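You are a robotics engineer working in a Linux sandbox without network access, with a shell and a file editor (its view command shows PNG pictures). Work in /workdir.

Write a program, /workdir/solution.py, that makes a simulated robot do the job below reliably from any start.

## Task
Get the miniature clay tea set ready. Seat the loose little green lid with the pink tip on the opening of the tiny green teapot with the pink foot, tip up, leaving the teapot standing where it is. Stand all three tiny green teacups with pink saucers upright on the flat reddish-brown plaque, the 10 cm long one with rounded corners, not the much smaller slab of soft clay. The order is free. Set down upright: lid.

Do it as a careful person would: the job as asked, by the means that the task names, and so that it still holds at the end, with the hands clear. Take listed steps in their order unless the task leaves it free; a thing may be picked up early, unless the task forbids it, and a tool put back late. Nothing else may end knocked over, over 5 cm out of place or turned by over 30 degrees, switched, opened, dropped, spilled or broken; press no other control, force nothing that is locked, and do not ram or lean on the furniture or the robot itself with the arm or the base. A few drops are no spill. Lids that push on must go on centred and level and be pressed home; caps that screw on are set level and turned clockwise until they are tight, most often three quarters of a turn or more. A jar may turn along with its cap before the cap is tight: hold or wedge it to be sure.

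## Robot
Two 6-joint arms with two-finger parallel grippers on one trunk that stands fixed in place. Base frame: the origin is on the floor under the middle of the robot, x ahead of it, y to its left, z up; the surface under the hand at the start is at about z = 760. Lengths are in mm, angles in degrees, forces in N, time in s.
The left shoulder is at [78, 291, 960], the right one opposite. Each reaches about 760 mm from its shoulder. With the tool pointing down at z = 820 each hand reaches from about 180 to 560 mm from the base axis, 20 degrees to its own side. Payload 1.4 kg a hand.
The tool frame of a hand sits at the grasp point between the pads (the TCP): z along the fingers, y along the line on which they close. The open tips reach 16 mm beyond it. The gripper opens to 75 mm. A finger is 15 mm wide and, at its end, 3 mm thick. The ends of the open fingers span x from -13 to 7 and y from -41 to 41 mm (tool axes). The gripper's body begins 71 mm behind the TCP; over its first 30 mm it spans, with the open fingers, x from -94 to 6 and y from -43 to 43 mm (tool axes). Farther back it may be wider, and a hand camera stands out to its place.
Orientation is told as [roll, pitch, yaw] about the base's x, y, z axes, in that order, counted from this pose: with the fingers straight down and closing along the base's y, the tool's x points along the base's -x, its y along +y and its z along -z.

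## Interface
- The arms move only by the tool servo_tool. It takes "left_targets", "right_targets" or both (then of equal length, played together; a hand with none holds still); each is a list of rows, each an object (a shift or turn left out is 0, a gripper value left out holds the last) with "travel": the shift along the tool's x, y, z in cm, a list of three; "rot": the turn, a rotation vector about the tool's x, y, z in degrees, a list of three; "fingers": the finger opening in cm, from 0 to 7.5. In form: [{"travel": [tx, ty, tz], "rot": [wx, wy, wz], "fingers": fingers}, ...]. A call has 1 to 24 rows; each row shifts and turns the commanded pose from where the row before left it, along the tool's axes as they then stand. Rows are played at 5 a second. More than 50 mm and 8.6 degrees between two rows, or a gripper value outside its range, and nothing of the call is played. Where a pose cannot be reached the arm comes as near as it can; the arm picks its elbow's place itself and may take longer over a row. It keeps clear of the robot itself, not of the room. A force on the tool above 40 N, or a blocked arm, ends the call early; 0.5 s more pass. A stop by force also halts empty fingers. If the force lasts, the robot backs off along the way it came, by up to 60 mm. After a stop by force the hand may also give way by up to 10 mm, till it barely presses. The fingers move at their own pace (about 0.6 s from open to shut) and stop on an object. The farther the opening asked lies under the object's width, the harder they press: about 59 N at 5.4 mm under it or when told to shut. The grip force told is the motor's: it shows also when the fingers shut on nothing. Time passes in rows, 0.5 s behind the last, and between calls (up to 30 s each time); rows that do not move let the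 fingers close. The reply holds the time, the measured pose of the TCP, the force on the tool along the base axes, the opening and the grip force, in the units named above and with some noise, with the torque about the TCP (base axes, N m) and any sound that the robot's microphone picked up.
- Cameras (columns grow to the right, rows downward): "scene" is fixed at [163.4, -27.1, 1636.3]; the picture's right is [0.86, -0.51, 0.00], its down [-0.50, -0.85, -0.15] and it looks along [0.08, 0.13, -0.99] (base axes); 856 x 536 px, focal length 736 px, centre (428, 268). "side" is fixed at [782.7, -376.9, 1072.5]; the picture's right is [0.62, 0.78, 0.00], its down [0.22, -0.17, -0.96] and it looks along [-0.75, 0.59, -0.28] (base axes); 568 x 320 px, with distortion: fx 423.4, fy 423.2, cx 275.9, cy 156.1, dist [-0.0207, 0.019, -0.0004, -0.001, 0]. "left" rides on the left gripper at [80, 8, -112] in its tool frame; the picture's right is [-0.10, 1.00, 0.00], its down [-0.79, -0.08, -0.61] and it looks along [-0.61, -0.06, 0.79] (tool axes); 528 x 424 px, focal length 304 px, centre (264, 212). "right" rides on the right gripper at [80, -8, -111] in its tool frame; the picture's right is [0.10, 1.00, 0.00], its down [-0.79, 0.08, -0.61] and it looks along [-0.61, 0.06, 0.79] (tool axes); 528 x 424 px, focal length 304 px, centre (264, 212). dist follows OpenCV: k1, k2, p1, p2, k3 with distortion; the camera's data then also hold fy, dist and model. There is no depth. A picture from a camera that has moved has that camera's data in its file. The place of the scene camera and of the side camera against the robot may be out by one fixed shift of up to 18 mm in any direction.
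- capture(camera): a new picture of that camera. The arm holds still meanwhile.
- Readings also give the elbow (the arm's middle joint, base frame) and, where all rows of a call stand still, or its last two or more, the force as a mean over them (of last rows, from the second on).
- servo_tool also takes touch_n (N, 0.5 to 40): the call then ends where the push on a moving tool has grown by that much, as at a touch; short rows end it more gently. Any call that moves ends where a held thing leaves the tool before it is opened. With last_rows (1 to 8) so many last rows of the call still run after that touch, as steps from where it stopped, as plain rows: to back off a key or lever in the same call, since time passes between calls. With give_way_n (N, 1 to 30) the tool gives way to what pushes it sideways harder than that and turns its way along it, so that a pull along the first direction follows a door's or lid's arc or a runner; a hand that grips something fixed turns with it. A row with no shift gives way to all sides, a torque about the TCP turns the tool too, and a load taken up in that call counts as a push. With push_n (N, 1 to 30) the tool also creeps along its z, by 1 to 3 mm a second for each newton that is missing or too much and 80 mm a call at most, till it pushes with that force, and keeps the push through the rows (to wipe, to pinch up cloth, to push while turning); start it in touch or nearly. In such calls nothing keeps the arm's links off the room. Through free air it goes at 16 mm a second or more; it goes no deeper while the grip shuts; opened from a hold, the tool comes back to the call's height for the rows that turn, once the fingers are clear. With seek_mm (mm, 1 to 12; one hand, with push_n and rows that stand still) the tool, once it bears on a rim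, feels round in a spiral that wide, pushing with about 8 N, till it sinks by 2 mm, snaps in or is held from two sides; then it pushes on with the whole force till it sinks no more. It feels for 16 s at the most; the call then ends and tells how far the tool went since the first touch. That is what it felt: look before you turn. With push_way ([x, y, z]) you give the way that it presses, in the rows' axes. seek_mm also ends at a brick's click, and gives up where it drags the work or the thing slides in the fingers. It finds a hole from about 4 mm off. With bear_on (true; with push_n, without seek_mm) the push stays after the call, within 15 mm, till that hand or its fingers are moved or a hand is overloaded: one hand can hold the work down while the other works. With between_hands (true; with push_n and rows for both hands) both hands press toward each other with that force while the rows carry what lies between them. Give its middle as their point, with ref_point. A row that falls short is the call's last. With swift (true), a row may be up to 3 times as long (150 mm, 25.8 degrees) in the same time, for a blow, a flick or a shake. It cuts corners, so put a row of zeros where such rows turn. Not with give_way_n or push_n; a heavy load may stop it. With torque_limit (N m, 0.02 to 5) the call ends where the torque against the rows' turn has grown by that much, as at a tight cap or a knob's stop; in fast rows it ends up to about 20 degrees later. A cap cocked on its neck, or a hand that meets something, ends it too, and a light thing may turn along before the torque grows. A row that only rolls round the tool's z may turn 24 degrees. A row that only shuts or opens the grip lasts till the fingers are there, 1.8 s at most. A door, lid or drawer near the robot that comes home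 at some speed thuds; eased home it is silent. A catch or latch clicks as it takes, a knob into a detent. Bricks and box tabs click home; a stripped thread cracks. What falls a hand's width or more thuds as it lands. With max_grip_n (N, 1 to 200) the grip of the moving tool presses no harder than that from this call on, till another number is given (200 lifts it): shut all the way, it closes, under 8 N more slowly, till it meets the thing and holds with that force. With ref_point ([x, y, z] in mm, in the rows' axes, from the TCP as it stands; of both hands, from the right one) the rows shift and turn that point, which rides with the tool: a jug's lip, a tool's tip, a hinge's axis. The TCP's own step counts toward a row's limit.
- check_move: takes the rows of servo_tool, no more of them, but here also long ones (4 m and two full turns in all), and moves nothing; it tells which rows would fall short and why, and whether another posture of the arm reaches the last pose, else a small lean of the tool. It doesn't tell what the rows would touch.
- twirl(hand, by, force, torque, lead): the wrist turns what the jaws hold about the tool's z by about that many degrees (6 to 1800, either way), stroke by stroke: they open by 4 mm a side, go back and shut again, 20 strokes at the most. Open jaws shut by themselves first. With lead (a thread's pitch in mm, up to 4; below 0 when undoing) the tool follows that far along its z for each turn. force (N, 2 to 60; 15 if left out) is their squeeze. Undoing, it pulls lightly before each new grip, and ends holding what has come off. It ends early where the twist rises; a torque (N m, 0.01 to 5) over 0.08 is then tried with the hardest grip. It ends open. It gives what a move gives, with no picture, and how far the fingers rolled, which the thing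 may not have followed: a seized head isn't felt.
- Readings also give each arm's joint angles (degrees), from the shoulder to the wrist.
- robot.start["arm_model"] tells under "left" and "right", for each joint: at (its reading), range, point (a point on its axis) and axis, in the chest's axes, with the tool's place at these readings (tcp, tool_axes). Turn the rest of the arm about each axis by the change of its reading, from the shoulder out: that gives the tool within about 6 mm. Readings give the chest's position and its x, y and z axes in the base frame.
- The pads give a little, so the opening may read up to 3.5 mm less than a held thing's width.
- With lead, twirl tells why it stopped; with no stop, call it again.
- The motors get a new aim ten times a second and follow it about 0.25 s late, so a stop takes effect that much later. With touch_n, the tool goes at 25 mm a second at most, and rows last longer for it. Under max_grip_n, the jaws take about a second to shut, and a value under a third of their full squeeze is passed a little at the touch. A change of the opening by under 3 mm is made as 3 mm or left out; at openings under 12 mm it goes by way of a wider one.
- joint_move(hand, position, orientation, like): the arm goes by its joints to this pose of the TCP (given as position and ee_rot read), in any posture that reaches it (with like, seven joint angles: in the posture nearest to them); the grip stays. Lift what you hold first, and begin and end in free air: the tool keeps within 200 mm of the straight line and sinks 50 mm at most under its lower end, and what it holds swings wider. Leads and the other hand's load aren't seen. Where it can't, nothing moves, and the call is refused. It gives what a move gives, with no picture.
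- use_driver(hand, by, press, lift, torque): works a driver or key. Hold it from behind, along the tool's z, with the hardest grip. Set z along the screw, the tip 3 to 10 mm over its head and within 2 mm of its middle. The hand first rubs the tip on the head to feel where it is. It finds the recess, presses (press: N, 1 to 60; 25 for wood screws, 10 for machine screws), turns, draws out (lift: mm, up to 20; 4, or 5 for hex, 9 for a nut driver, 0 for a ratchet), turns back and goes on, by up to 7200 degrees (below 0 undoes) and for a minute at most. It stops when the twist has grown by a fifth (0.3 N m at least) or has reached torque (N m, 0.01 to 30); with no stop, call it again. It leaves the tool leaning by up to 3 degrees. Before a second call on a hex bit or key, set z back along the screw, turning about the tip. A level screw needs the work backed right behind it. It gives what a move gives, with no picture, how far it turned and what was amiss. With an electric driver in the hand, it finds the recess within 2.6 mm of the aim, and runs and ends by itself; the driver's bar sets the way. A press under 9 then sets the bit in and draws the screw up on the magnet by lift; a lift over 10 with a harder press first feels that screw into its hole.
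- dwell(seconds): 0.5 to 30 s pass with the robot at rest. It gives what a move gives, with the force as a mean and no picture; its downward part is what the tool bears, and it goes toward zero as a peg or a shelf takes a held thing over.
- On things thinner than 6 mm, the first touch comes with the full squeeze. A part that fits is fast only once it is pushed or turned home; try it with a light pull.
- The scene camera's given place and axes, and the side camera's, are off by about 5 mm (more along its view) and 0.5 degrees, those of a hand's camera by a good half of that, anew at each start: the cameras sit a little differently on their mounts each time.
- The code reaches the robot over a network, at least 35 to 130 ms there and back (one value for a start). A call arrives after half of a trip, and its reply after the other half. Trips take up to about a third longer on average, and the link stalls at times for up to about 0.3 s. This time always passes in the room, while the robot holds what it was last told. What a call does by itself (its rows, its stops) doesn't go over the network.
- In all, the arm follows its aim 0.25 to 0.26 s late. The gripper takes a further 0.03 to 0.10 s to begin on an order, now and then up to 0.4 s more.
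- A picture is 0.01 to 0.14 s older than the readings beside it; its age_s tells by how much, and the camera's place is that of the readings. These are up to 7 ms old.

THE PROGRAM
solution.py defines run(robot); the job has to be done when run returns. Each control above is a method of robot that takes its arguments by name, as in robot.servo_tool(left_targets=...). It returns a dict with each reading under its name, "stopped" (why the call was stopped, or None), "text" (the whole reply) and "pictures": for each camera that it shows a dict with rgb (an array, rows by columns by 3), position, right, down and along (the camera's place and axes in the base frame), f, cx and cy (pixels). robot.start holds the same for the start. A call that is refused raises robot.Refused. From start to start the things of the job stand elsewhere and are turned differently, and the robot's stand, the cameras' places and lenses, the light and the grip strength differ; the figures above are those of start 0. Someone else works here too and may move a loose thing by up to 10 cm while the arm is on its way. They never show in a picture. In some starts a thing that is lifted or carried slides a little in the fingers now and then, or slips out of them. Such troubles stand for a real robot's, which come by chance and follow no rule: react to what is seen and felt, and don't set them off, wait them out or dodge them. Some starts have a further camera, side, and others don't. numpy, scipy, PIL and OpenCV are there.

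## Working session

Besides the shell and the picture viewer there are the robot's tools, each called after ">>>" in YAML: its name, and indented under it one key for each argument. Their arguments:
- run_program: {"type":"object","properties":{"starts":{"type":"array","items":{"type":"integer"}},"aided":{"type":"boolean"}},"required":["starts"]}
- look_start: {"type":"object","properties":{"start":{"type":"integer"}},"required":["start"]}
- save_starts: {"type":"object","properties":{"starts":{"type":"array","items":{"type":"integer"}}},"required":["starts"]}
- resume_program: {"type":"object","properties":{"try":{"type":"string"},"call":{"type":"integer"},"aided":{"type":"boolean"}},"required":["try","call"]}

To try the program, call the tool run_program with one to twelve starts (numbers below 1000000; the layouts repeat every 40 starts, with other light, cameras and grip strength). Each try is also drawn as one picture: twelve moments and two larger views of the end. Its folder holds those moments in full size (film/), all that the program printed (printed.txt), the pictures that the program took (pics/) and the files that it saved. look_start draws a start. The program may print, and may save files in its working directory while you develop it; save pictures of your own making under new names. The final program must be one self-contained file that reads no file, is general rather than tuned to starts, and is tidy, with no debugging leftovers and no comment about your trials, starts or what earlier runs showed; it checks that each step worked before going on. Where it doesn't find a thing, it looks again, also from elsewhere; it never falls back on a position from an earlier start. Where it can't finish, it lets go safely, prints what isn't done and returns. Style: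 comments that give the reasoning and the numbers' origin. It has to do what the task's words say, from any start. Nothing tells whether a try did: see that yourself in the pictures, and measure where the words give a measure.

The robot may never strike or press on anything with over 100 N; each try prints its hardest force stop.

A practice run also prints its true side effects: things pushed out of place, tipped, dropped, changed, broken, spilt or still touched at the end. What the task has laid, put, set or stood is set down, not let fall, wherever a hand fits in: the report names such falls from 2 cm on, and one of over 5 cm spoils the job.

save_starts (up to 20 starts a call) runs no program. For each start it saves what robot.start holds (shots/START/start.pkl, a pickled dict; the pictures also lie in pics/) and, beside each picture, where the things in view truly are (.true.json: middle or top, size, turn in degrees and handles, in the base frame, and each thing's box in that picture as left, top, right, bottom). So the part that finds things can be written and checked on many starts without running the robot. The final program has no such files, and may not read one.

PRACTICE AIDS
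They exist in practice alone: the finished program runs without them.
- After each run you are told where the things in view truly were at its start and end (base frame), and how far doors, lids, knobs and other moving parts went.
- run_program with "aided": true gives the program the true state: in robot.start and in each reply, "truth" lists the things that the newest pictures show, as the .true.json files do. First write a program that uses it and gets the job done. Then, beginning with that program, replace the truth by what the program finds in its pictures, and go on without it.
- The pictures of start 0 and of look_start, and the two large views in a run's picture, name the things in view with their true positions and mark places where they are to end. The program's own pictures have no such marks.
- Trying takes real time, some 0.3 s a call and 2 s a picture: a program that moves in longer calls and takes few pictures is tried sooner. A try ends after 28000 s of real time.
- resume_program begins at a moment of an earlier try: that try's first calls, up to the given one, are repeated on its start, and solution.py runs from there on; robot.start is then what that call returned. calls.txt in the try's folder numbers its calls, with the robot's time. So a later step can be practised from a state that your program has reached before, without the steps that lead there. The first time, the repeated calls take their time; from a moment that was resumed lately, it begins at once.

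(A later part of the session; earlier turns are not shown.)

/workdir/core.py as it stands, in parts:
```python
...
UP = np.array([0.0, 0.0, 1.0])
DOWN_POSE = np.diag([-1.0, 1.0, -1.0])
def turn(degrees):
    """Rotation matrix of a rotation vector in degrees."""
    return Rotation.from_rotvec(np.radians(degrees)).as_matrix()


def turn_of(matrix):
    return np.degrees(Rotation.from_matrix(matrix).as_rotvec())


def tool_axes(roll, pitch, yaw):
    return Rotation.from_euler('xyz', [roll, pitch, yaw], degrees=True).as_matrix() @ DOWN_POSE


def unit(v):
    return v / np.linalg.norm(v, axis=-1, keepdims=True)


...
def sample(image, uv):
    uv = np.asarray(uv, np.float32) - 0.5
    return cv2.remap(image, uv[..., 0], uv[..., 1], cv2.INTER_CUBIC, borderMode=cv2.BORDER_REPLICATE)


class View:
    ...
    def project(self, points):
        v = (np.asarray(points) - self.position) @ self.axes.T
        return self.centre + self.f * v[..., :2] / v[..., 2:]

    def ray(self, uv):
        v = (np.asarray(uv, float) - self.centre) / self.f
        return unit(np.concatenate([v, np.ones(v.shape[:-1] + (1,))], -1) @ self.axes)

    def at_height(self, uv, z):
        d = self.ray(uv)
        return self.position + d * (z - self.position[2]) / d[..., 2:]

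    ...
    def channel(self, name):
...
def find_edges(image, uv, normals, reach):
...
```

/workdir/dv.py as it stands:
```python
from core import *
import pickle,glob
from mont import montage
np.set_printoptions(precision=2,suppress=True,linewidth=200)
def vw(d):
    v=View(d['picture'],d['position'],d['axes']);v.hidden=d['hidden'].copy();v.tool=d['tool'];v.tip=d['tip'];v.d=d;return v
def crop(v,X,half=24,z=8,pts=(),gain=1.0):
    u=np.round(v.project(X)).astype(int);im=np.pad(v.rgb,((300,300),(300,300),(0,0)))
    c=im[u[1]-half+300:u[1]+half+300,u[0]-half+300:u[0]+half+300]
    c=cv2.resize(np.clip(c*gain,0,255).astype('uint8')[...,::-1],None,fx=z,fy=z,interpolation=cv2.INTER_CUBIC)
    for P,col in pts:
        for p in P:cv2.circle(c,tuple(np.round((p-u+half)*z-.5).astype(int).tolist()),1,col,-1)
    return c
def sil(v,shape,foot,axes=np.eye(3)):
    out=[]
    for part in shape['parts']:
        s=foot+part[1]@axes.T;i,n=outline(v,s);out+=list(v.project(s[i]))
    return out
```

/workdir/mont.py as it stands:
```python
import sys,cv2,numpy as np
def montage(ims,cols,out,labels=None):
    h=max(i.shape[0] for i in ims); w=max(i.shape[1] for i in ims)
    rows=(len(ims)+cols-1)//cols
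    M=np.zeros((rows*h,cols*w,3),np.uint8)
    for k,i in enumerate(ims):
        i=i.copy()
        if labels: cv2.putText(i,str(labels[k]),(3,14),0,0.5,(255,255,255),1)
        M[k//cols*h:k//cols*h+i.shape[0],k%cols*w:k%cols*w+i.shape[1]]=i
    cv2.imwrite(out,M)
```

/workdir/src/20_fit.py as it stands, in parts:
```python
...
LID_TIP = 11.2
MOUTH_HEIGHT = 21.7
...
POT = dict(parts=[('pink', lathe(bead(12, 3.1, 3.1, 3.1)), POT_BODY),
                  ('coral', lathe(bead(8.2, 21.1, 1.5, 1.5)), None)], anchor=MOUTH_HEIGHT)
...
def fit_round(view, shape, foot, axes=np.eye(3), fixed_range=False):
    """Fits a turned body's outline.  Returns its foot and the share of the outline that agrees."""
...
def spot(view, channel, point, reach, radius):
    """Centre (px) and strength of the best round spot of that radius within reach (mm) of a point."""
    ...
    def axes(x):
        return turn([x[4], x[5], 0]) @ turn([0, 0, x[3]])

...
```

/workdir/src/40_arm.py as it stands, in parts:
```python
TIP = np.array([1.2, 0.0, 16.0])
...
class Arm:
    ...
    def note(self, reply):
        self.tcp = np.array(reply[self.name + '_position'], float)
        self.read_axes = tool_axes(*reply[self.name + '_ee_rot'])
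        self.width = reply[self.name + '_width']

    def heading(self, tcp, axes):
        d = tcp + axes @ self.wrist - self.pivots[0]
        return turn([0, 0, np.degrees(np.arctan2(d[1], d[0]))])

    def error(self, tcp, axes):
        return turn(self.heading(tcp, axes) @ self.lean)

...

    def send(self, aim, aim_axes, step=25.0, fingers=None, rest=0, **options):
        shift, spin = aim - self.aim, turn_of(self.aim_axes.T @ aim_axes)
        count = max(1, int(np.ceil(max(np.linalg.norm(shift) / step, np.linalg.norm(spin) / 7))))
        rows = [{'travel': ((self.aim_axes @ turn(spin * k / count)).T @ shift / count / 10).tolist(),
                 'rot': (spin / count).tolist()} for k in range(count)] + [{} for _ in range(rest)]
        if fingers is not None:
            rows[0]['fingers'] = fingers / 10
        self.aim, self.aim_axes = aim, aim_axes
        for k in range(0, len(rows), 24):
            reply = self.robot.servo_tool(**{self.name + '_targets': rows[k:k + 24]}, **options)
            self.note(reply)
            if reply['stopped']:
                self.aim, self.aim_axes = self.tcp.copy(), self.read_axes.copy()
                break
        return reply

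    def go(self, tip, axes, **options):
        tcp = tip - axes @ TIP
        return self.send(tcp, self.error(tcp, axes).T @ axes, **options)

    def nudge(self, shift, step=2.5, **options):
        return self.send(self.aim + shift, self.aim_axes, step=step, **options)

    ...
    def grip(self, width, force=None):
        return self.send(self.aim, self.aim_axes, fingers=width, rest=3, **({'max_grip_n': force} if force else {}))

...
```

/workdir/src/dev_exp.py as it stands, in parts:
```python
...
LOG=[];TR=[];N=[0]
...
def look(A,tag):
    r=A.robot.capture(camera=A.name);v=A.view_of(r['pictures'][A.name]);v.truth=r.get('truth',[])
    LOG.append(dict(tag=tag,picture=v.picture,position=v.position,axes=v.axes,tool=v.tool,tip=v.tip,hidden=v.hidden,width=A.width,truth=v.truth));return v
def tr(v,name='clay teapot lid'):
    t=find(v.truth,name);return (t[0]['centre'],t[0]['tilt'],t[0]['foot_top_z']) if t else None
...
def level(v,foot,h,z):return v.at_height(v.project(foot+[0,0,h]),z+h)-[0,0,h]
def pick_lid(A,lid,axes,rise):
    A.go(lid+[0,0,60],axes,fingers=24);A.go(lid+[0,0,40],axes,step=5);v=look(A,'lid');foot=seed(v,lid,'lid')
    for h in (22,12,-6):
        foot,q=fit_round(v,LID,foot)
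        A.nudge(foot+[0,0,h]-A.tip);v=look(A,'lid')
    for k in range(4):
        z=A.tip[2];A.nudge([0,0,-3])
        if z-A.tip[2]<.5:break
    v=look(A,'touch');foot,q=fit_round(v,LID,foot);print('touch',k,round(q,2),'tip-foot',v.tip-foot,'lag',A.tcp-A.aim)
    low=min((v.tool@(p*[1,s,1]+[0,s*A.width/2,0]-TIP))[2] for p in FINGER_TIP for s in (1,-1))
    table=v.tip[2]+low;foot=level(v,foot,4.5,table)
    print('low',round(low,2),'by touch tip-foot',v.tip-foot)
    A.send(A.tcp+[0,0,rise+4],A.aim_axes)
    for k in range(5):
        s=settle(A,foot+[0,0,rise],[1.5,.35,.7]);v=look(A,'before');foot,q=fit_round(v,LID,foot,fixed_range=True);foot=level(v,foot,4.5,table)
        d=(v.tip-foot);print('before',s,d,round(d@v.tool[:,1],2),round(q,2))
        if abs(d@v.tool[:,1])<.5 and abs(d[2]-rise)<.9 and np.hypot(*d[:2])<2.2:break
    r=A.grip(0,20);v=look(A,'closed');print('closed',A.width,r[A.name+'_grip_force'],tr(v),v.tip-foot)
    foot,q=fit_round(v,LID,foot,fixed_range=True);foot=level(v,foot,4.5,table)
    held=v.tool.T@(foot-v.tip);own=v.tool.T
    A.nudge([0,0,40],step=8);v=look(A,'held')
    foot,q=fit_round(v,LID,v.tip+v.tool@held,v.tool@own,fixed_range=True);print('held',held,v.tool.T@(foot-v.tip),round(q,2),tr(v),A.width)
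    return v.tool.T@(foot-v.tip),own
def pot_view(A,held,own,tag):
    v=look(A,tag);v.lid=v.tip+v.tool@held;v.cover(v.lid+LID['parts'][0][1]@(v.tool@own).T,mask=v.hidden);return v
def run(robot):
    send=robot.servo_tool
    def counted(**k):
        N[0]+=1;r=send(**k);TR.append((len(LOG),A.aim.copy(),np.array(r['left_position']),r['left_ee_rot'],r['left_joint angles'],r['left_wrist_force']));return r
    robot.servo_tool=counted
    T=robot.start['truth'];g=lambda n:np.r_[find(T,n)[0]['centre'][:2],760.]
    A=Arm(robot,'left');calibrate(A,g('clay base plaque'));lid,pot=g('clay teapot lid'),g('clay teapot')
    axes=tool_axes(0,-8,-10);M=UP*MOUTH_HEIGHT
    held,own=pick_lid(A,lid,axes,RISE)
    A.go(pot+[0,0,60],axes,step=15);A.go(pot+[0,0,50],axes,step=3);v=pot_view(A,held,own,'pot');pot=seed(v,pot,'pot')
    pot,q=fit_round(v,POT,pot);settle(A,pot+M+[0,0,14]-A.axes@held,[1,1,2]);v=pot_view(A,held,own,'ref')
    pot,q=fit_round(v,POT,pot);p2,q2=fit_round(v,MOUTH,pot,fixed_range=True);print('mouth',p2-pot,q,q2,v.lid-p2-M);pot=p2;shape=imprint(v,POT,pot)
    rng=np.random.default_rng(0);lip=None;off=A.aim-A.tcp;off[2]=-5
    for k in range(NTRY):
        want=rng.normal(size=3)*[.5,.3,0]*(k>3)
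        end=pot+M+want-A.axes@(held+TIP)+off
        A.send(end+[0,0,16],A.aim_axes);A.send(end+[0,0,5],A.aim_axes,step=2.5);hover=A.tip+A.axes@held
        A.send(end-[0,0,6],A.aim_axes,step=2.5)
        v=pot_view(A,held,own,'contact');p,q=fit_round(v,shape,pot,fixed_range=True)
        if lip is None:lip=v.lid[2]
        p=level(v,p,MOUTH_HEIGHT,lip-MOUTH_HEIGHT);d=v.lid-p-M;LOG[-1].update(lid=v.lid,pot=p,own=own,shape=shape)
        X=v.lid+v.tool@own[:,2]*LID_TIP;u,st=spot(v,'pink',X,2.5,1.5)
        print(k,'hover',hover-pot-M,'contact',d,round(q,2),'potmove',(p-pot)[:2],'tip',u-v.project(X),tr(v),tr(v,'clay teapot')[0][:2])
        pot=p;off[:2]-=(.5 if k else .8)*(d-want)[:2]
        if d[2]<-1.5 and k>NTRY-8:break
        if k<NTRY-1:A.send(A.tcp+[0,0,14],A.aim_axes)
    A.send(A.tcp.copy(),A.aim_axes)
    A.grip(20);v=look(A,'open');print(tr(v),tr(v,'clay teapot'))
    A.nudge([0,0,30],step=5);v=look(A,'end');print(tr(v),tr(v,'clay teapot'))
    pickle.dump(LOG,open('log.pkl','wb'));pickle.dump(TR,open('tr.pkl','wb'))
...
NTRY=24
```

```bash
cd /workdir && head -17 runs/012_start17/printed.txt
```

```text
lean [ 2.28 -3.91  0.  ] 0.8382352941176471
touch 0 0.71 tip-foot [ 0.82 -0.82  5.31] lag [ 1.82 -1.2  17.94]
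low -0.83 by touch tip-foot [ 4.39 -1.66  0.83]
before (True, 6) [-1.11  0.47  6.87] 0.3 0.6
closed 8.1 30.9 ([360.0, 259.0, 766.0], 1, [760.0, 773.0]) [-0.94  0.78  7.03]
held [-0.1 -0.6  7.1] [-0.1 -0.6  7.1] 0.0 ([357.0, 260.0, 803.0], 1, [796.0, 809.0]) 8.1
mouth [-0.01 -0.02 -0.  ] 0.8571428571428571 0.6666666666666666 [-0.3  -3.22 14.48]
0 hover [0.18 0.87 6.18] contact [2.93 0.02 0.  ] 0.98 potmove [-2.06  0.24] tip [ 1.4  -2.33] ([482.0, 167.0, 788.0], 2, [781.0, 795.0]) [482.0, 164.0]
1 hover [-2.12  1.65  2.81] contact [ 0.52  0.81 -0.01] 0.93 potmove [0.4  0.02] tip [ 1.39 -2.26] ([480.0, 167.0, 788.0], 3, [782.0, 795.0]) [482.0, 164.0]
2 hover [-1.75  1.47  3.  ] contact [-0.21  1.24  0.15] 0.96 potmove [ 0.02 -0.23] tip [ 1.36 -2.28] ([480.0, 168.0, 788.0], 2, [782.0, 795.0]) [482.0, 164.0]
3 hover [-1.13  2.2   3.31] contact [1.26 1.38 0.09] 0.95 potmove [-0.17 -0.61] tip [ 1.39 -2.22] ([481.0, 168.0, 788.0], 3, [782.0, 795.0]) [482.0, 164.0]
4 hover [-3.35  2.72  1.6 ] contact [0.02 1.79 0.18] 0.93 potmove [-0.04 -0.3 ] tip [ 1.37 -2.3 ] ([480.0, 168.0, 788.0], 2, [782.0, 795.0]) [482.0, 164.0]
5 hover [-0.69  1.5   4.01] contact [ 1.21  1.39 -0.05] 0.93 potmove [-0.22 -0.52] tip [ 1.3  -2.29] ([481.0, 168.0, 788.0], 3, [782.0, 795.0]) [482.0, 164.0]
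6 hover [-0.5   2.13  3.41] contact [1.59 1.32 0.01] 0.93 potmove [-0.04 -0.4 ] tip [ 1.25 -2.31] ([482.0, 168.0, 788.0], 3, [782.0, 795.0]) [482.0, 164.0]
7 hover [-0.5   1.63  3.1 ] contact [1.38 0.63 0.06] 0.91 potmove [-0.03 -0.09] tip [ 1.34 -2.35] ([482.0, 167.0, 788.0], 2, [781.0, 795.0]) [482.0, 164.0]
8 hover [-1.65  1.83  1.59] contact [1.82 0.46 0.05] 0.88 potmove [-0.02 -0.04] tip [ 1.34 -2.31] ([482.0, 167.0, 788.0], 2, [781.0, 795.0]) [482.0, 164.0]
9 hover [-1.79  1.76  1.2 ] contact [-1.27  1.42  0.16] 0.91 potmove [ 0.5  -0.22] tip [ 1.39 -2.21] ([479.0, 168.0, 788.0], 2, [782.0, 795.0]) [482.0, 164.0]
```

```bash
cd /workdir && cat > an17.py <<'E'
from dv import *
import sys
L=pickle.load(open(glob.glob(f'runs/{sys.argv[1]}*/log.pkl')[0],'rb'))
ims=[];lab=[]
for i in eval(sys.argv[2]):
    d=L[i];v=vw(d);ims.append(crop(v,v.tip+[0,0,-3],22,6,gain=1.6));lab.append(f"{i} {d['tag']}")
montage(ims[:24],6,'v/a.png',lab)
E
python an17.py 012 "[7,8,9,11,12,13,14,19,21,23,24,28,29,31,32,35,36,37]"; python - <<'E'
import pickle,numpy as np
np.set_printoptions(precision=1,suppress=True,linewidth=200)
T=pickle.load(open('/workdir/runs/012_start17/tr.pkl','rb'))
for t in T[-24:]:print(t[0],t[1],t[2]-t[1],t[3],np.array(t[4])[[0,1,3,4,5]],t[5])
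E
```

```text
30 [467.2 164.8 792.1] [11.7  5.4 10.8] [-2.0, -4.6, -9.9] [16.  50.4 72.4 52.4 88.5] [2.0, -0.1, 3.8]
31 [478.9 170.2 816.9] [8.9 2.4 1.3] [-1.9, -4.2, -9.8] [15.5 51.7 66.5 57.5 88.5] [-1.0, -0.1, -1.0]
31 [467.2 163.9 814.1] [ 7.9  8.2 -6.5] [-1.8, -3.0, -9.8] [15.9 50.8 70.8 55.3 88.5] [4.5, 0.9, -0.2]
31 [467.2 163.9 803.1] [10.4  6.8  0.8] [-1.9, -4.0, -9.9] [16.  50.7 71.7 53.4 88.5] [3.2, -0.3, 0.1]
31 [467.2 163.9 792.1] [10.5  6.7 11. ] [-1.9, -4.1, -9.9] [16.  50.6 72.  53.1 88.5] [1.6, -0.6, 4.4]
32 [477.7 170.6 817.1] [8.  3.1 1.4] [-1.9, -4.2, -9.8] [15.4 51.1 67.5 57.  88.5] [-3.5, -0.7, -1.1]
32 [467.4 163.2 814.1] [ 8.   9.2 -6.4] [-1.8, -3.1, -9.8] [15.9 50.7 70.9 55.1 88.5] [9.6, -1.9, -1.4]
32 [467.4 163.2 803.1] [11.2  7.3  1.6] [-1.9, -4.2, -9.9] [16.1 50.7 71.5 53.4 88.5] [6.5, -1.2, -0.1]
32 [467.4 163.2 792.1] [13.3  5.9 10.9] [-2.0, -4.8, -9.9] [16.1 50.7 71.8 52.5 88.5] [3.9, -1.1, 5.1]
33 [480.7 169.1 817. ] [8.9 2.6 1.9] [-1.9, -4.3, -9.8] [15.5 52.1 65.4 58.  88.5] [-7.8, 0.3, -0.4]
33 [465.7 164.1 814.1] [ 8.1  8.2 -8.3] [-1.8, -2.9, -9.8] [15.9 50.8 71.3 54.9 88.6] [7.7, -0.7, -2.0]
33 [465.7 164.1 803.1] [12.1  7.1  0.2] [-1.9, -3.9, -9.8] [16.  50.8 71.6 53.5 88.5] [4.4, -0.8, 1.1]
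33 [465.7 164.1 792.1] [12.   7.1 10.9] [-1.9, -4.2, -9.8] [16.  50.5 72.2 52.9 88.5] [4.4, -1.4, 5.1]
34 [477.7 171.2 817. ] [9.8 4.3 0.3] [-1.9, -4.1, -9.8] [15.2 51.6 66.8 57.3 88.5] [-6.4, 1.1, -0.4]
34 [467.1 163.3 814.1] [ 9.7  9.5 -7.8] [-1.8, -3.0, -9.8] [15.8 51.2 70.4 55.2 88.6] [9.2, -1.8, -1.0]
34 [467.1 163.3 803.1] [11.4  8.2  0.6] [-1.8, -3.7, -9.9] [15.9 51.2 70.9 54.1 88.6] [3.4, -0.7, 1.4]
34 [467.1 163.3 792.1] [11.4  8.1 11.2] [-1.8, -3.8, -9.9] [16.  51.2 71.  53.9 88.6] [6.2, -1.3, 5.1]
35 [478.5 171.4 817.3] [10.9  2.6  1.2] [-1.8, -4.3, -9.8] [15.3 51.9 65.9 57.7 88.6] [-7.1, 0.7, -0.5]
35 [465.9 161.8 814.1] [ 9.2  8.9 -8.6] [-1.7, -2.9, -9.8] [16.1 51.2 70.5 55.2 88.6] [7.7, -1.2, -2.1]
35 [465.9 161.8 803.1] [11.9  7.7  0.5] [-1.8, -3.6, -9.9] [16.2 51.2 70.9 54.1 88.6] [2.7, 0.0, 0.3]
35 [465.9 161.8 792.1] [11.9  7.7 11.1] [-1.8, -3.8, -9.9] [16.2 51.1 71.2 53.8 88.6] [1.7, -0.8, 5.4]
36 [477.8 169.5 803.2] [8.  3.5 0.6] [-1.8, -3.8, -9.9] [15.6 52.8 67.9 55.4 88.6] [-8.4, 0.5, -1.3]
36 [477.8 169.5 803.2] [11.3  2.7  2.8] [-1.8, -4.1, -9.8] [15.5 53.  66.9 55.8 88.6] [-5.2, 0.3, 0.6]
37 [477.8 169.5 833.2] [ 7.7  5.8 -9.5] [-1.7, -2.6, -9.7] [15.3 52.4 64.1 60.7 88.6] [1.6, -2.2, -1.5]
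```

View /workdir/v/a.png

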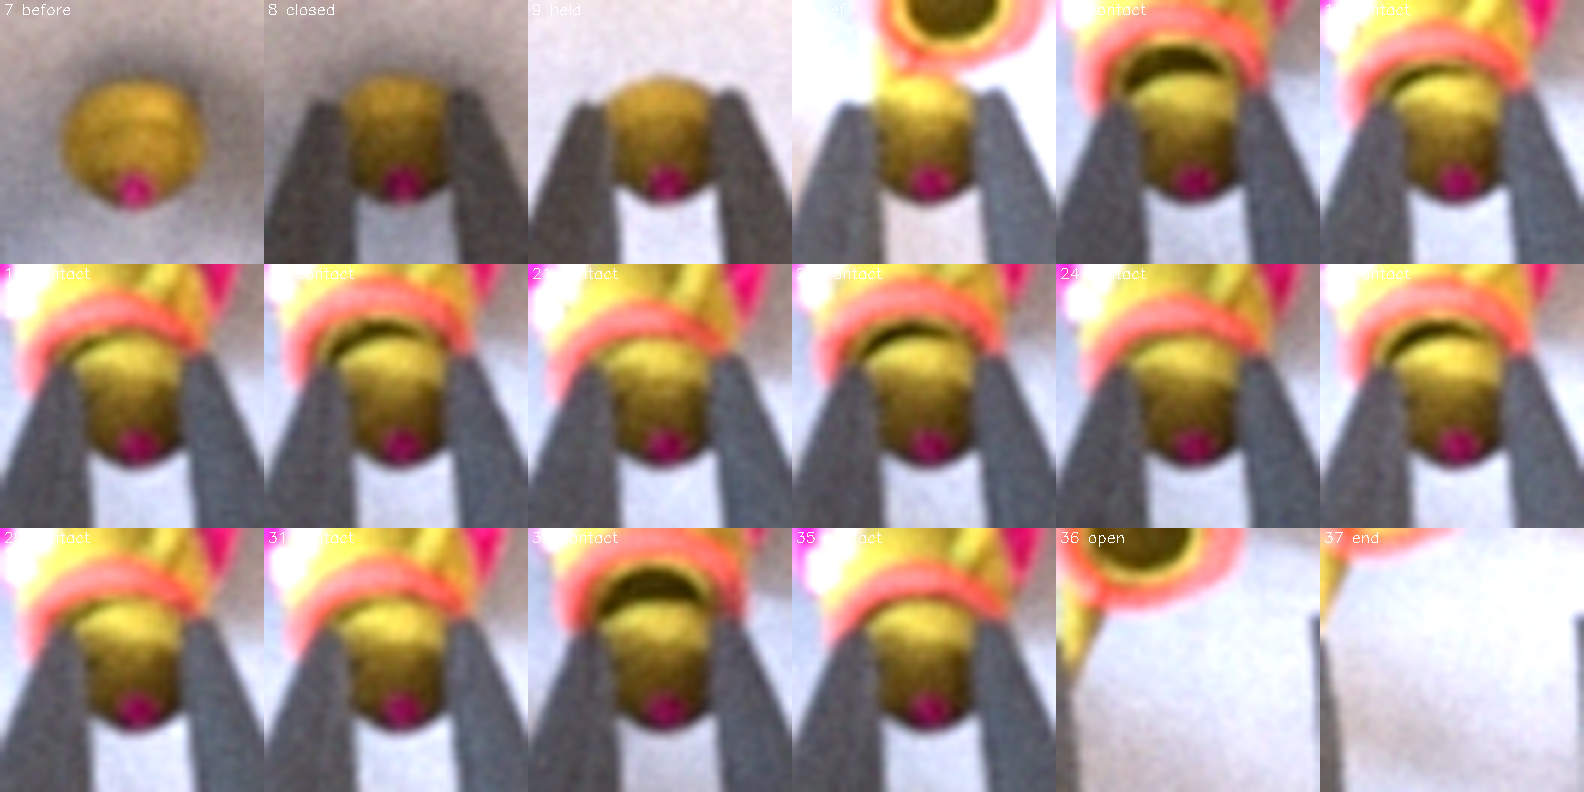

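```bash
cd /workdir && cat > an18.py <<'E'
from dv import *
T=pickle.load(open('runs/012_start17/tr.pkl','rb'))
ax=tool_axes(-2.1,-4.1,-9.8)
i0=23;acc={k:np.zeros(3) for k in('round.01','round.1','meas')}
for i in range(i0,len(T)-3):
    d=T[i][1]-T[i-1][1];ph=(i-i0)%4;n=1 if ph in(0,3) else 5
    r=ax.T@d/n/10
    acc['round.01']+=ax@(np.round(r,2)-r)*n*10;acc['round.1']+=ax@(np.round(r,1)-r)*n*10
    acc['meas']+=tool_axes(*T[i-1][3])@ax.T@d-d
    if ph==1 and (i-i0)//4%2==0:print(i,T[i][2]-T[i][1],*acc.values(),T[i][3])
E
python an18.py
```

```text
24 [ 1.21 -2.36  6.17] [-0.2   0.12 -0.05] [ 0.77 -0.31  1.03] [ 0.05 -0.02 -0.01] [-2.2, -4.7, -9.7]
32 [ 1.61 -1.24  2.97] [-1.    0.73 -0.26] [ 2.79 -1.45  5.51] [-0.69  0.17  0.21] [-2.1, -4.2, -9.7]
40 [1.76 1.43 1.57] [-1.76  1.31 -0.54] [ 5.48 -4.25  9.82] [-1.53  0.42  0.4 ] [-2.1, -4.1, -9.8]
48 [4.69 2.11 3.39] [-2.49  1.85 -0.83] [ 7.91 -6.43 14.19] [-2.3   0.66  0.57] [-2.1, -4.3, -9.9]
56 [4.49 2.99 1.59] [-3.3   2.31 -1.08] [10.88 -9.04 17.54] [-3.13  0.84  0.76] [-2.1, -4.0, -9.9]
64 [6.78 3.19 4.08] [-4.07  2.83 -1.34] [ 13.57 -11.9   21.88] [-3.84  1.    0.92] [-2.1, -4.4, -9.9]
72 [7.18 3.69 1.7 ] [-4.81  3.35 -1.5 ] [ 15.65 -13.85  26.03] [-4.71  1.22  1.07] [-2.0, -4.1, -9.9]
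80 [8.25 4.8  2.29] [-5.64  3.92 -1.73] [ 18.55 -15.69  30.37] [-5.26  1.37  1.2 ] [-2.0, -4.1, -9.9]
88 [8.46 5.68 0.69] [-6.37  4.49 -1.97] [ 21.06 -18.56  34.72] [-5.95  1.54  1.31] [-2.0, -4.1, -9.9]
96 [9.81 5.99 1.19] [-7.17  5.12 -2.13] [ 23.9  -20.95  38.95] [-6.64  1.74  1.38] [-1.9, -4.1, -9.9]
104 [11.23  7.32  1.6 ] [-7.94  5.63 -2.31] [ 25.72 -23.57  43.31] [-7.22  1.88  1.42] [-1.9, -4.2, -9.9]
112 [11.44  8.23  0.59] [-8.6   6.21 -2.61] [ 28.45 -25.99  46.58] [-7.98  2.07  1.53] [-1.8, -3.7, -9.9]
```

```bash
cd /workdir && cat >> an18.py <<'E'
class R:pass
r=R();r.start=pickle.load(open('shots/17/start.pkl','rb'));A=Arm(r,'left');A.lean=np.array([2.28,-3.91,0])
a=tool_axes(0,-8,-10);tcp=np.array([482,164,810.])-a@TIP;ax=A.error(tcp,a).T@a;print('exact',Rotation.from_matrix(ax@DOWN_POSE).as_euler('xyz',degrees=True))
for nd in (2,):
  acc=np.zeros(3)
  for i in range(i0,len(T)-3):
    d=T[i][1]-T[i-1][1];ph=(i-i0)%4;n=1 if ph in(0,3) else 5
    r=ax.T@d/n/10;acc+=ax@(np.round(r,nd)-r)*n*10
    if ph==1 and (i-i0)//4%3==0:print(i,T[i][2]-T[i][1]-acc,r)
E
python an18.py | tail -10
```

```text
112 [11.44  8.23  0.59] [-8.6   6.21 -2.61] [ 28.45 -25.99  46.58] [-7.98  2.07  1.53] [-1.8, -3.7, -9.9]
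exact [-1.75 -3.82 -9.82]
24 [ 0.95 -2.46  6.17] [0.01 0.01 0.22]
36 [ 0.43 -0.72  3.38] [0.01 0.01 0.22]
48 [1.49 0.48 3.73] [0.01 0.01 0.22]
60 [1.24 1.02 1.63] [0.01 0.01 0.22]
72 [0.94 0.57 2.38] [0.01 0.01 0.22]
84 [0.96 1.88 1.39] [0.01 0.01 0.22]
96 [0.63 1.51 2.05] [0.01 0.01 0.22]
108 [1.41 1.81 1.15] [0.01 0.01 0.22]
```

```bash
cd /workdir && python - <<'E'
s=open('src/40_arm.py').read()
a=s.index("    def send(");b=s.index("    def go(")
s=s[:a]+'''    def rows_to(self, aim, aim_axes, step):
        """Rows from the commanded pose to another.  The robot keeps only 0.1 mm and 0.1 degrees of a row,
        so the rows are rounded here and each makes up for the one before."""
        start, start_axes = self.aim, self.aim_axes
        spin = turn_of(start_axes.T @ aim_axes)
        count = max(1, int(np.ceil(max(np.linalg.norm(aim - start) / step, np.linalg.norm(spin) / 7))))
        rows = []
        for share in np.arange(1, count + 1) / count:
            travel = np.round(self.aim_axes.T @ (start + share * (aim - start) - self.aim) / 10, 2)
            rot = np.round(turn_of(self.aim_axes.T @ start_axes @ turn(share * spin)), 1)
            self.aim, self.aim_axes = self.aim + self.aim_axes @ travel * 10, self.aim_axes @ turn(rot)
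            rows.append({'travel': travel.tolist(), 'rot': rot.tolist()})
        return rows

    def play(self, rows, **options):
        for k in range(0, len(rows), 24):
            reply = self.robot.servo_tool(**{self.name + '_targets': rows[k:k + 24]}, **options)
            self.note(reply)
            if reply['stopped']:
                self.aim, self.aim_axes = self.tcp.copy(), self.read_axes.copy()
                break
        return reply

    def send(self, aim, aim_axes, step=25.0, fingers=None, rest=0, **options):
        rows = self.rows_to(aim, aim_axes, step) + [{} for _ in range(rest)]
        if fingers is not None:
            rows[0]['fingers'] = fingers / 10
        return self.play(rows, **options)

    def stroke(self, end, height, step=2.5):
        """Comes down to the commanded point end from that much above it, always the same way."""
        across = self.heading(self.tcp, self.read_axes)[:, 1]
        top = end + height * UP
        rows = self.rows_to(np.r_[self.aim[:2], top[2]], self.aim_axes, 40)
        for point, pace in ((top + 7 * across, 8), (top, 2.5), (end, step)):
            rows += self.rows_to(point, self.aim_axes, pace)
        return self.play(rows)

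'''+s[b:]
open('src/40_arm.py','w').write(s)
s=open('src/dev_exp.py').read()
a=s.index("    r=A.grip(0,20)");b=s.index("def pot_view")
s=s[:a]+'''    X=foot+UP*LID_TIP;u0=spot(v,'pink',X,2.5,1.5)[0]-v.project(X)
    r=A.grip(0,20);v=look(A,'closed');print('closed',A.width,r[A.name+'_grip_force'],tr(v),v.tip-foot,'tip0',u0)
    foot=v.at_height(spot(v,'pink',X,3,1.5)[0]-u0,X[2])-UP*LID_TIP
    held=v.tool.T@(foot-v.tip);own=v.tool.T
    A.nudge([0,0,40],step=8);v=look(A,'held');X=v.tip+v.tool@(held+own[:,2]*LID_TIP)
    print('held',held,spot(v,'pink',X,3,1.5)[0]-v.project(X)-u0,tr(v),A.width)
    return held,own
'''+s[b:]
a=s.index("    rng=np.random");b=s.index("    A.grip(20);v=look(A,'open')")
s=s[:a]+'''    rng=np.random.default_rng(0);lip=None;off=A.aim-A.tcp;off[2]=-10
    end=pot+M-A.axes@(held+TIP)+off
    for k in range(NTRY):
        A.stroke(end,24)
        v=pot_view(A,held,own,'contact');p,q=fit_round(v,shape,pot,fixed_range=True)
        if lip is None:lip=v.lid[2]
        p=level(v,p,MOUTH_HEIGHT,lip-MOUTH_HEIGHT);d=v.lid-p-M;LOG[-1].update(lid=v.lid,pot=p,own=own,shape=shape)
        X=v.lid+v.tool@own[:,2]*LID_TIP;u,st=spot(v,'pink',X,2.5,1.5)
        print(k,'aim',end[:2],'d',d,round(q,2),'pot',p[:2],'tip',u-v.project(X),tr(v)[1:],'lag',round(A.tcp[2]-A.aim[2],1))
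        if k<3 or k%3==0 and d[2]>-1.5:end[:2]-=(.5 if k else .7)*d[:2]
        if k:end[:2]+=(p-pot)[:2]*(d[2]>-1.5)*.5
        pot=p
        if d[2]<-1.5 and k>NTRY-8:break
    A.nudge([0,0,4])
'''+s[b:]
open('src/dev_exp.py','w').write(s)
E
cat src/10_vision.py src/20_fit.py src/40_arm.py > core.py; cat core.py src/dev_exp.py > solution.py
```

```text
(no output)
```

>>> run_program:
  starts: [17]
  aided: true

```text
start 17: the program ran to its end; ended at 105 s after 77 calls; force stops 0; side effects: none; picture: runs/013_start17/film.png
truly, at the start (base frame, mm): clay teapot lid middle [360.0, 259.0, 766.0], turned 84.0 degrees; clay teapot middle [482.0, 164.0, 771.0], turned -42.0 degrees; clay teacup with pressed-on saucer middle [462.0, -118.0, 770.0], turned -70.0 degrees; clay base plaque top [330.0, 50.0, 766.0], turned -90.0 degrees; clay teacup with pressed-on saucer middle [465.0, -86.0, 769.0], turned -128.0 degrees; clay teacup with pressed-on saucer middle [462.0, -54.0, 769.0], turned -78.0 degrees; clay base plaque middle [330.0, 50.0, 763.0], turned -90.0 degrees; orange clay figurine middle [462.0, 67.0, 779.0], turned -90.0 degrees; clay ox middle [489.0, 73.0, 787.0], turned -90.0 degrees; clay watermelon half middle [533.0, 74.0, 800.0], turned -90.0 degrees; clay watermelon half middle [530.0, 64.0, 800.0], turned -90.0 degrees; clay watermelon middle [534.0, 52.0, 804.0], turned -90.0 degrees; small wooden tray middle [465.0, -85.0, 764.0], turned -90.0 degrees; clay strawberry middle [548.0, 71.0, 801.0], turned -90.0 degrees; clay fruit cart middle [546.0, 61.0, 780.0], turned -90.0 degrees; clay orange middle [559.0, 72.0, 803.0], turned -90.0 degrees
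truly, at the end (base frame, mm): clay teapot lid middle [493.0, 160.0, 765.0], turned 66.0 degrees; clay teapot middle [459.0, 173.0, 771.0], turned -51.0 degrees; clay teacup with pressed-on saucer middle [462.0, -118.0, 770.0], turned -70.0 degrees; clay base plaque top [330.0, 50.0, 766.0], turned -90.0 degrees; clay teacup with pressed-on saucer middle [465.0, -86.0, 769.0], turned -128.0 degrees; clay teacup with pressed-on saucer middle [462.0, -54.0, 769.0], turned -78.0 degrees; clay ox middle [489.0, 73.0, 787.0], turned -90.0 degrees; orange clay figurine middle [462.0, 67.0, 779.0], turned -90.0 degrees; clay watermelon half middle [533.0, 74.0, 800.0], turned -90.0 degrees; clay watermelon half middle [530.0, 64.0, 800.0], turned -90.0 degrees; clay strawberry middle [548.0, 71.0, 801.0], turned -90.0 degrees; clay fruit cart middle [546.0, 61.0, 780.0], turned -90.0 degrees; clay orange middle [559.0, 72.0, 803.0], turned -90.0 degrees; clay watermelon middle [534.0, 52.0, 804.0], turned -90.0 degrees; clay doll middle [594.0, 217.0, 784.0], turned -90.0 degrees; blue clay figurine middle [585.0, 234.0, 782.0], turned -90.0 degrees
truly, parts that move: clay house door turns from 0 (shut) to 100 (open) degrees: 38 at the start, 38 to 38 on the way, 38 at the end
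47 0.62
closed 8.1 32.1 ([360.0, 259.0, 766.0], 0, [760.0, 773.0]) [0.03 0.19 7.55] tip0 [ 0.49 -1.41]
held [0.99 0.03 7.48] [-0.08 -0.16] ([357.0, 259.0, 803.0], 0, [797.0, 810.0]) 8.1
mouth [-0.47 -0.23 -0.28] 0.8767123287671232 0.5625 [-0.54 -2.87 14.43]
0 aim [479.25 173.3 ] d [4.73 4.27 0.  ] 0.97 pot [478.23 168.61] tip [ 0.2  -1.69] (1, [782.0, 795.0]) lag 12.0
1 aim [475.94 170.3 ] d [ 2.19  0.83 -0.13] 0.9 pot [478.47 168.68] tip [ 0.25 -1.7 ] (1, [782.0, 795.0]) lag 12.1
2 aim [474.97 169.92] d [ 0.66  0.85 -2.54] 0.93 pot [478.66 168.86] tip [ 0.2  -1.68] (1, [779.0, 792.0]) lag 9.5
3 aim [474.64 169.5 ] d [-2.62  2.33  0.14] 0.21 pot [479.86 167.07] tip [ 0.22 -1.59] (1, [782.0, 795.0]) lag 12.4
4 aim [476.55 167.43] d [-0.83  2.   -3.67] 0.26 pot [482.74 165.56] tip [ 0.17 -1.58] (1, [778.0, 791.0]) lag 8.4
5 aim [476.55 167.43] d [-0.61  1.43 -4.29] 0.1 pot [481.86 165.23] tip [ 0.11 -1.62] (1, [777.0, 790.0]) lag 7.6
6 aim [476.55 167.43] d [-0.5   1.22 -4.47] 0.0 pot [481.83 165.26] tip [ 0.1  -1.59] (1, [777.0, 790.0]) lag 7.5
7 aim [476.55 167.43] d [ 1.27  0.92 -5.21] 0.15 pot [478.97 166.14] tip [ 0.18 -1.69] (1, [776.0, 789.0]) lag 6.8
8 aim [476.55 167.43] d [-0.08  0.26 -5.33] 0.08 pot [481.15 166.64] tip [ 0.14 -1.56] (1, [776.0, 789.0]) lag 6.8
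9 aim [476.55 167.43] d [-0.34  0.48 -5.75] 0.0 pot [481.11 166.64] tip [ 0.17 -1.57] (1, [776.0, 789.0]) lag 6.4
10 aim [476.55 167.43] d [-0.9   0.74 -6.73] 0.0 pot [481.1  166.65] tip [ 0.12 -1.63] (1, [775.0, 788.0]) lag 5.2
11 aim [476.55 167.43] d [ 0.04  0.05 -5.2 ] 0.0 pot [481.07 166.68] tip [ 0.14 -1.61] (1, [776.0, 789.0]) lag 6.6
12 aim [476.55 167.43] d [-0.22  0.44 -5.99] 0.0 pot [481.05 166.69] tip [ 0.14 -1.63] (1, [775.0, 788.0]) lag 6.0
13 aim [476.55 167.43] d [ 0.38  0.54 -5.03] 0.0 pot [481.03 166.72] tip [ 0.09 -1.62] (1, [777.0, 790.0]) lag 6.8
14 aim [476.55 167.43] d [-0.13  0.4  -6.64] 0.0 pot [481.   166.76] tip [ 0.06 -1.6 ] (1, [775.0, 788.0]) lag 5.0
15 aim [476.55 167.43] d [-0.95 -0.08 -5.48] 0.0 pot [480.96 166.78] tip [ 0.14 -1.55] (1, [776.0, 789.0]) lag 6.5
16 aim [476.55 167.43] d [ 0.09 -0.07 -5.29] 0.0 pot [480.93 166.81] tip [ 0.06 -1.61] (1, [776.0, 789.0]) lag 6.7
17 aim [476.55 167.43] d [ 0.05  0.1  -5.2 ] 0.0 pot [480.88 166.82] tip [ 0.16 -1.59] (1, [776.0, 789.0]) lag 6.8
([493.0, 160.0, 765.0], 125, [755.0, 774.0]) ([459.0, 173.0, 771.0], 0, [760.0, 783.0])
([493.0, 160.0, 765.0], 125, [755.0, 774.0]) ([459.0, 173.0, 771.0], 0, [760.0, 783.0])
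```

```bash
cd /workdir && head -18 runs/013_start17/printed.txt
```

```text
lean [ 1.95 -3.88  0.  ] 0.8676470588235294
touch 0 0.71 tip-foot [-0.04 -0.55  5.43] lag [ 1.94 -0.51 18.08]
low -0.81 by touch tip-foot [ 3.66 -1.41  0.81]
before (True, 8) [0.22 0.43 7.54] 0.47 0.62
closed 8.1 32.1 ([360.0, 259.0, 766.0], 0, [760.0, 773.0]) [0.03 0.19 7.55] tip0 [ 0.49 -1.41]
held [0.99 0.03 7.48] [-0.08 -0.16] ([357.0, 259.0, 803.0], 0, [797.0, 810.0]) 8.1
mouth [-0.47 -0.23 -0.28] 0.8767123287671232 0.5625 [-0.54 -2.87 14.43]
0 aim [479.25 173.3 ] d [4.73 4.27 0.  ] 0.97 pot [478.23 168.61] tip [ 0.2  -1.69] (1, [782.0, 795.0]) lag 12.0
1 aim [475.94 170.3 ] d [ 2.19  0.83 -0.13] 0.9 pot [478.47 168.68] tip [ 0.25 -1.7 ] (1, [782.0, 795.0]) lag 12.1
2 aim [474.97 169.92] d [ 0.66  0.85 -2.54] 0.93 pot [478.66 168.86] tip [ 0.2  -1.68] (1, [779.0, 792.0]) lag 9.5
3 aim [474.64 169.5 ] d [-2.62  2.33  0.14] 0.21 pot [479.86 167.07] tip [ 0.22 -1.59] (1, [782.0, 795.0]) lag 12.4
4 aim [476.55 167.43] d [-0.83  2.   -3.67] 0.26 pot [482.74 165.56] tip [ 0.17 -1.58] (1, [778.0, 791.0]) lag 8.4
5 aim [476.55 167.43] d [-0.61  1.43 -4.29] 0.1 pot [481.86 165.23] tip [ 0.11 -1.62] (1, [777.0, 790.0]) lag 7.6
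6 aim [476.55 167.43] d [-0.5   1.22 -4.47] 0.0 pot [481.83 165.26] tip [ 0.1  -1.59] (1, [777.0, 790.0]) lag 7.5
7 aim [476.55 167.43] d [ 1.27  0.92 -5.21] 0.15 pot [478.97 166.14] tip [ 0.18 -1.69] (1, [776.0, 789.0]) lag 6.8
8 aim [476.55 167.43] d [-0.08  0.26 -5.33] 0.08 pot [481.15 166.64] tip [ 0.14 -1.56] (1, [776.0, 789.0]) lag 6.8
9 aim [476.55 167.43] d [-0.34  0.48 -5.75] 0.0 pot [481.11 166.64] tip [ 0.17 -1.57] (1, [776.0, 789.0]) lag 6.4
10 aim [476.55 167.43] d [-0.9   0.74 -6.73] 0.0 pot [481.1  166.65] tip [ 0.12 -1.63] (1, [775.0, 788.0]) lag 5.2
```

```bash
cd /workdir && cat > an19.py <<'E'
from dv import *
ims=[]
for run in ('011','012','013'):
    L=pickle.load(open(glob.glob(f'runs/{run}*/log.pkl')[0],'rb'))
    c=[d for d in L if d['tag']=='contact'][0];pot=c['pot']
    for d in L:
        if d['tag'] in('pot','ref'):
            v=vw(d);p,q=fit_round(v,POT,pot,fixed_range=False);p1,q1=fit_round(v,POT,v.at_height(v.project(p+UP*21.7),pot[2]+21.7)-UP*21.7,fixed_range=True)
            t=np.arange(36)*np.pi/18;n3=np.c_[np.cos(t),np.sin(t),0*t];C=p1+UP*21.7
            out=[]
            for ch,r0,sg in(('dark',4.4,1),('coral',5.4,-1),('coral',8.0,1)):
                uv=v.project(C+r0*n3);nn=unit(v.project(C+(r0+1)*n3)-uv)*sg
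                e,st=find_edges(v.channel(ch),uv,nn,2.5);P=v.at_height(e,C[2])-C;r=np.hypot(*P[:,:2].T)
                co=np.linalg.lstsq(np.c_[t*0+1,np.cos(t),np.sin(t),np.cos(2*t),np.sin(2*t)],r,rcond=None)[0];out.append(co)
                if d['tag']=='ref' and run=='013':print(ch,np.round(r,1))
            print(run,d['tag'],'size z err',round(p[2]-pot[2],2),round(q,2),round(q1,2),*out)
            ims.append(crop(v,C,20,8))
L=pickle.load(open('runs/013_start17/log.pkl','rb'))
for d in [d for d in L if d['tag']=='contact'][1:3]:
    v=vw(d);ims.append(crop(v,d['pot']+UP*22,20,8,gain=1.3))
montage(ims,4,'v/a.png')
E
python an19.py
```

```text
011 pot size z err -2.26 0.85 0.83 [ 4.01 -0.55  0.06 -0.01  0.03] [ 5.32 -0.39  0.11 -0.11 -0.05] [ 8.08 -0.56  0.11 -0.02 -0.14]
011 ref size z err -1.89 0.93 0.96 [ 4.03 -0.66  0.09 -0.02  0.  ] [ 5.3  -0.61  0.08 -0.23  0.08] [ 7.99 -0.89  0.24 -0.1   0.08]
012 pot size z err -2.64 0.86 0.85 [ 4.16 -0.66 -0.26 -0.33  0.09] [ 5.29 -0.52  0.12 -0.09 -0.07] [ 8.08 -0.6   0.08 -0.03 -0.12]
012 ref size z err -2.47 0.86 0.89 [ 3.95 -0.65  0.11 -0.11 -0.02] [ 5.29 -0.45  0.13 -0.21 -0.07] [ 8.09 -0.68  0.15  0.02 -0.18]
013 pot size z err -1.96 0.89 0.86 [ 3.97 -0.56  0.08 -0.07  0.03] [ 5.29 -0.46  0.11 -0.08 -0.08] [ 8.08 -0.59  0.1  -0.07 -0.12]
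dark [3.4 3.4 3.4 3.3 3.5 3.6 3.7 3.8 4.  4.1 4.3 4.4 4.5 4.5 4.4 4.6 4.6 4.6 4.6 4.6 4.4 4.4 4.3 6.  4.5 6.1 4.  3.9 6.  6.1 6.1 3.6 3.5 3.5 3.5 3.4]
coral [4.8 4.7 4.6 4.7 4.8 5.  5.2 5.4 5.5 5.6 5.8 5.9 5.9 5.8 5.7 5.7 5.6 5.6 5.6 5.6 5.7 5.6 5.6 5.5 5.4 5.4 5.2 5.2 5.1 5.1 5.2 5.2 5.  4.8 4.9 4.8]
coral [7.1 7.1 7.1 7.3 7.7 7.9 8.  8.  8.1 8.2 8.3 8.3 8.5 8.8 8.7 8.8 8.9 8.9 9.  8.8 8.7 8.5 8.4 8.4 8.3 8.  7.8 7.8 7.9 7.9 8.1 8.  7.6 7.4 7.4 7.4]
013 ref size z err -1.9 0.88 0.88 [ 4.29 -0.58 -0.47 -0.42 -0.12] [ 5.31 -0.47  0.13 -0.15 -0.09] [ 8.08 -0.72  0.13 -0.03 -0.11]
```

View /workdir/v/a.png

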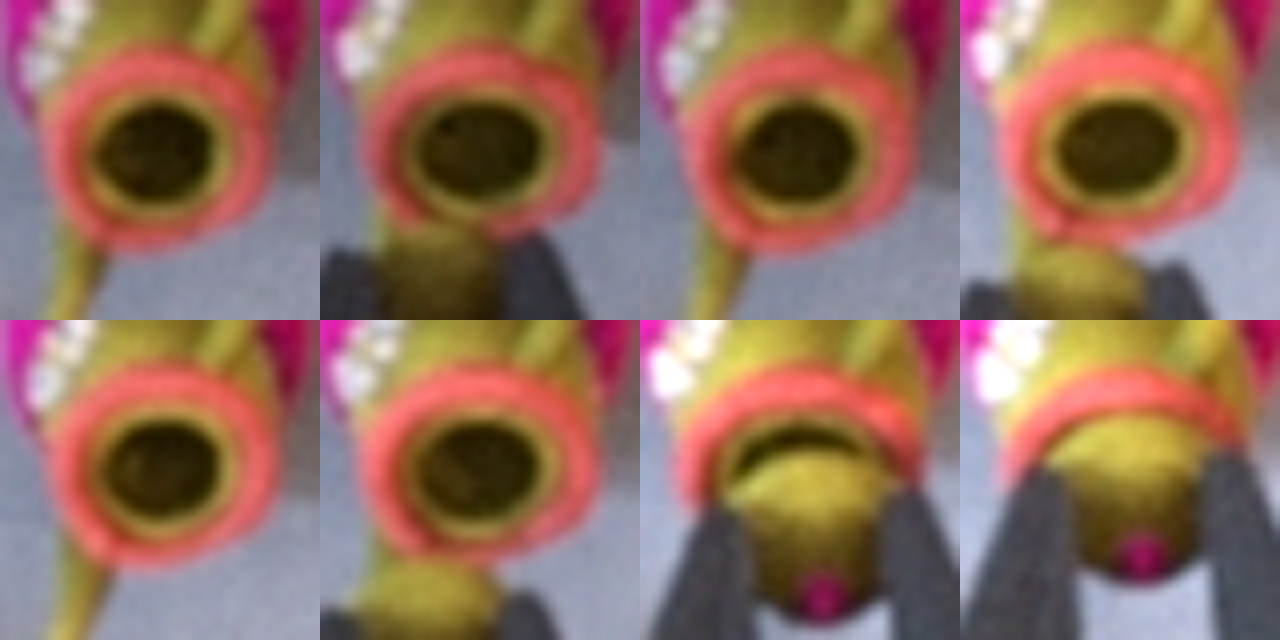

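```bash
cd /workdir && cat > an20.py <<'E'
from dv import *
P=pickle.load(open('runs/008_start17/close.pkl','rb'));ims=[]
for p,uv in((P[0],(245,68)),(P[1],(228,42))):
    v=View(p,np.zeros(3),np.eye(3));d=v.ray(np.array(uv,float));r=unit(np.cross([0,1,0],d));dn=np.cross(d,r)
    s=np.arange(-300,300)/300*.24;X,Y=np.meshgrid(s,s);u=v.project(d+X[...,None]*r+Y[...,None]*dn)
    im=np.clip(sample(v.rgb,u)*1.7,0,255).astype('uint8')[...,::-1].copy()
    for g in range(0,600,50):cv2.line(im,(g,0),(g,8),(255,255,255));cv2.line(im,(0,g),(8,g),(255,255,255))
    ims.append(im)
montage(ims,2,'v/a.png')
E
python an20.py
```

```text
(no output)
```

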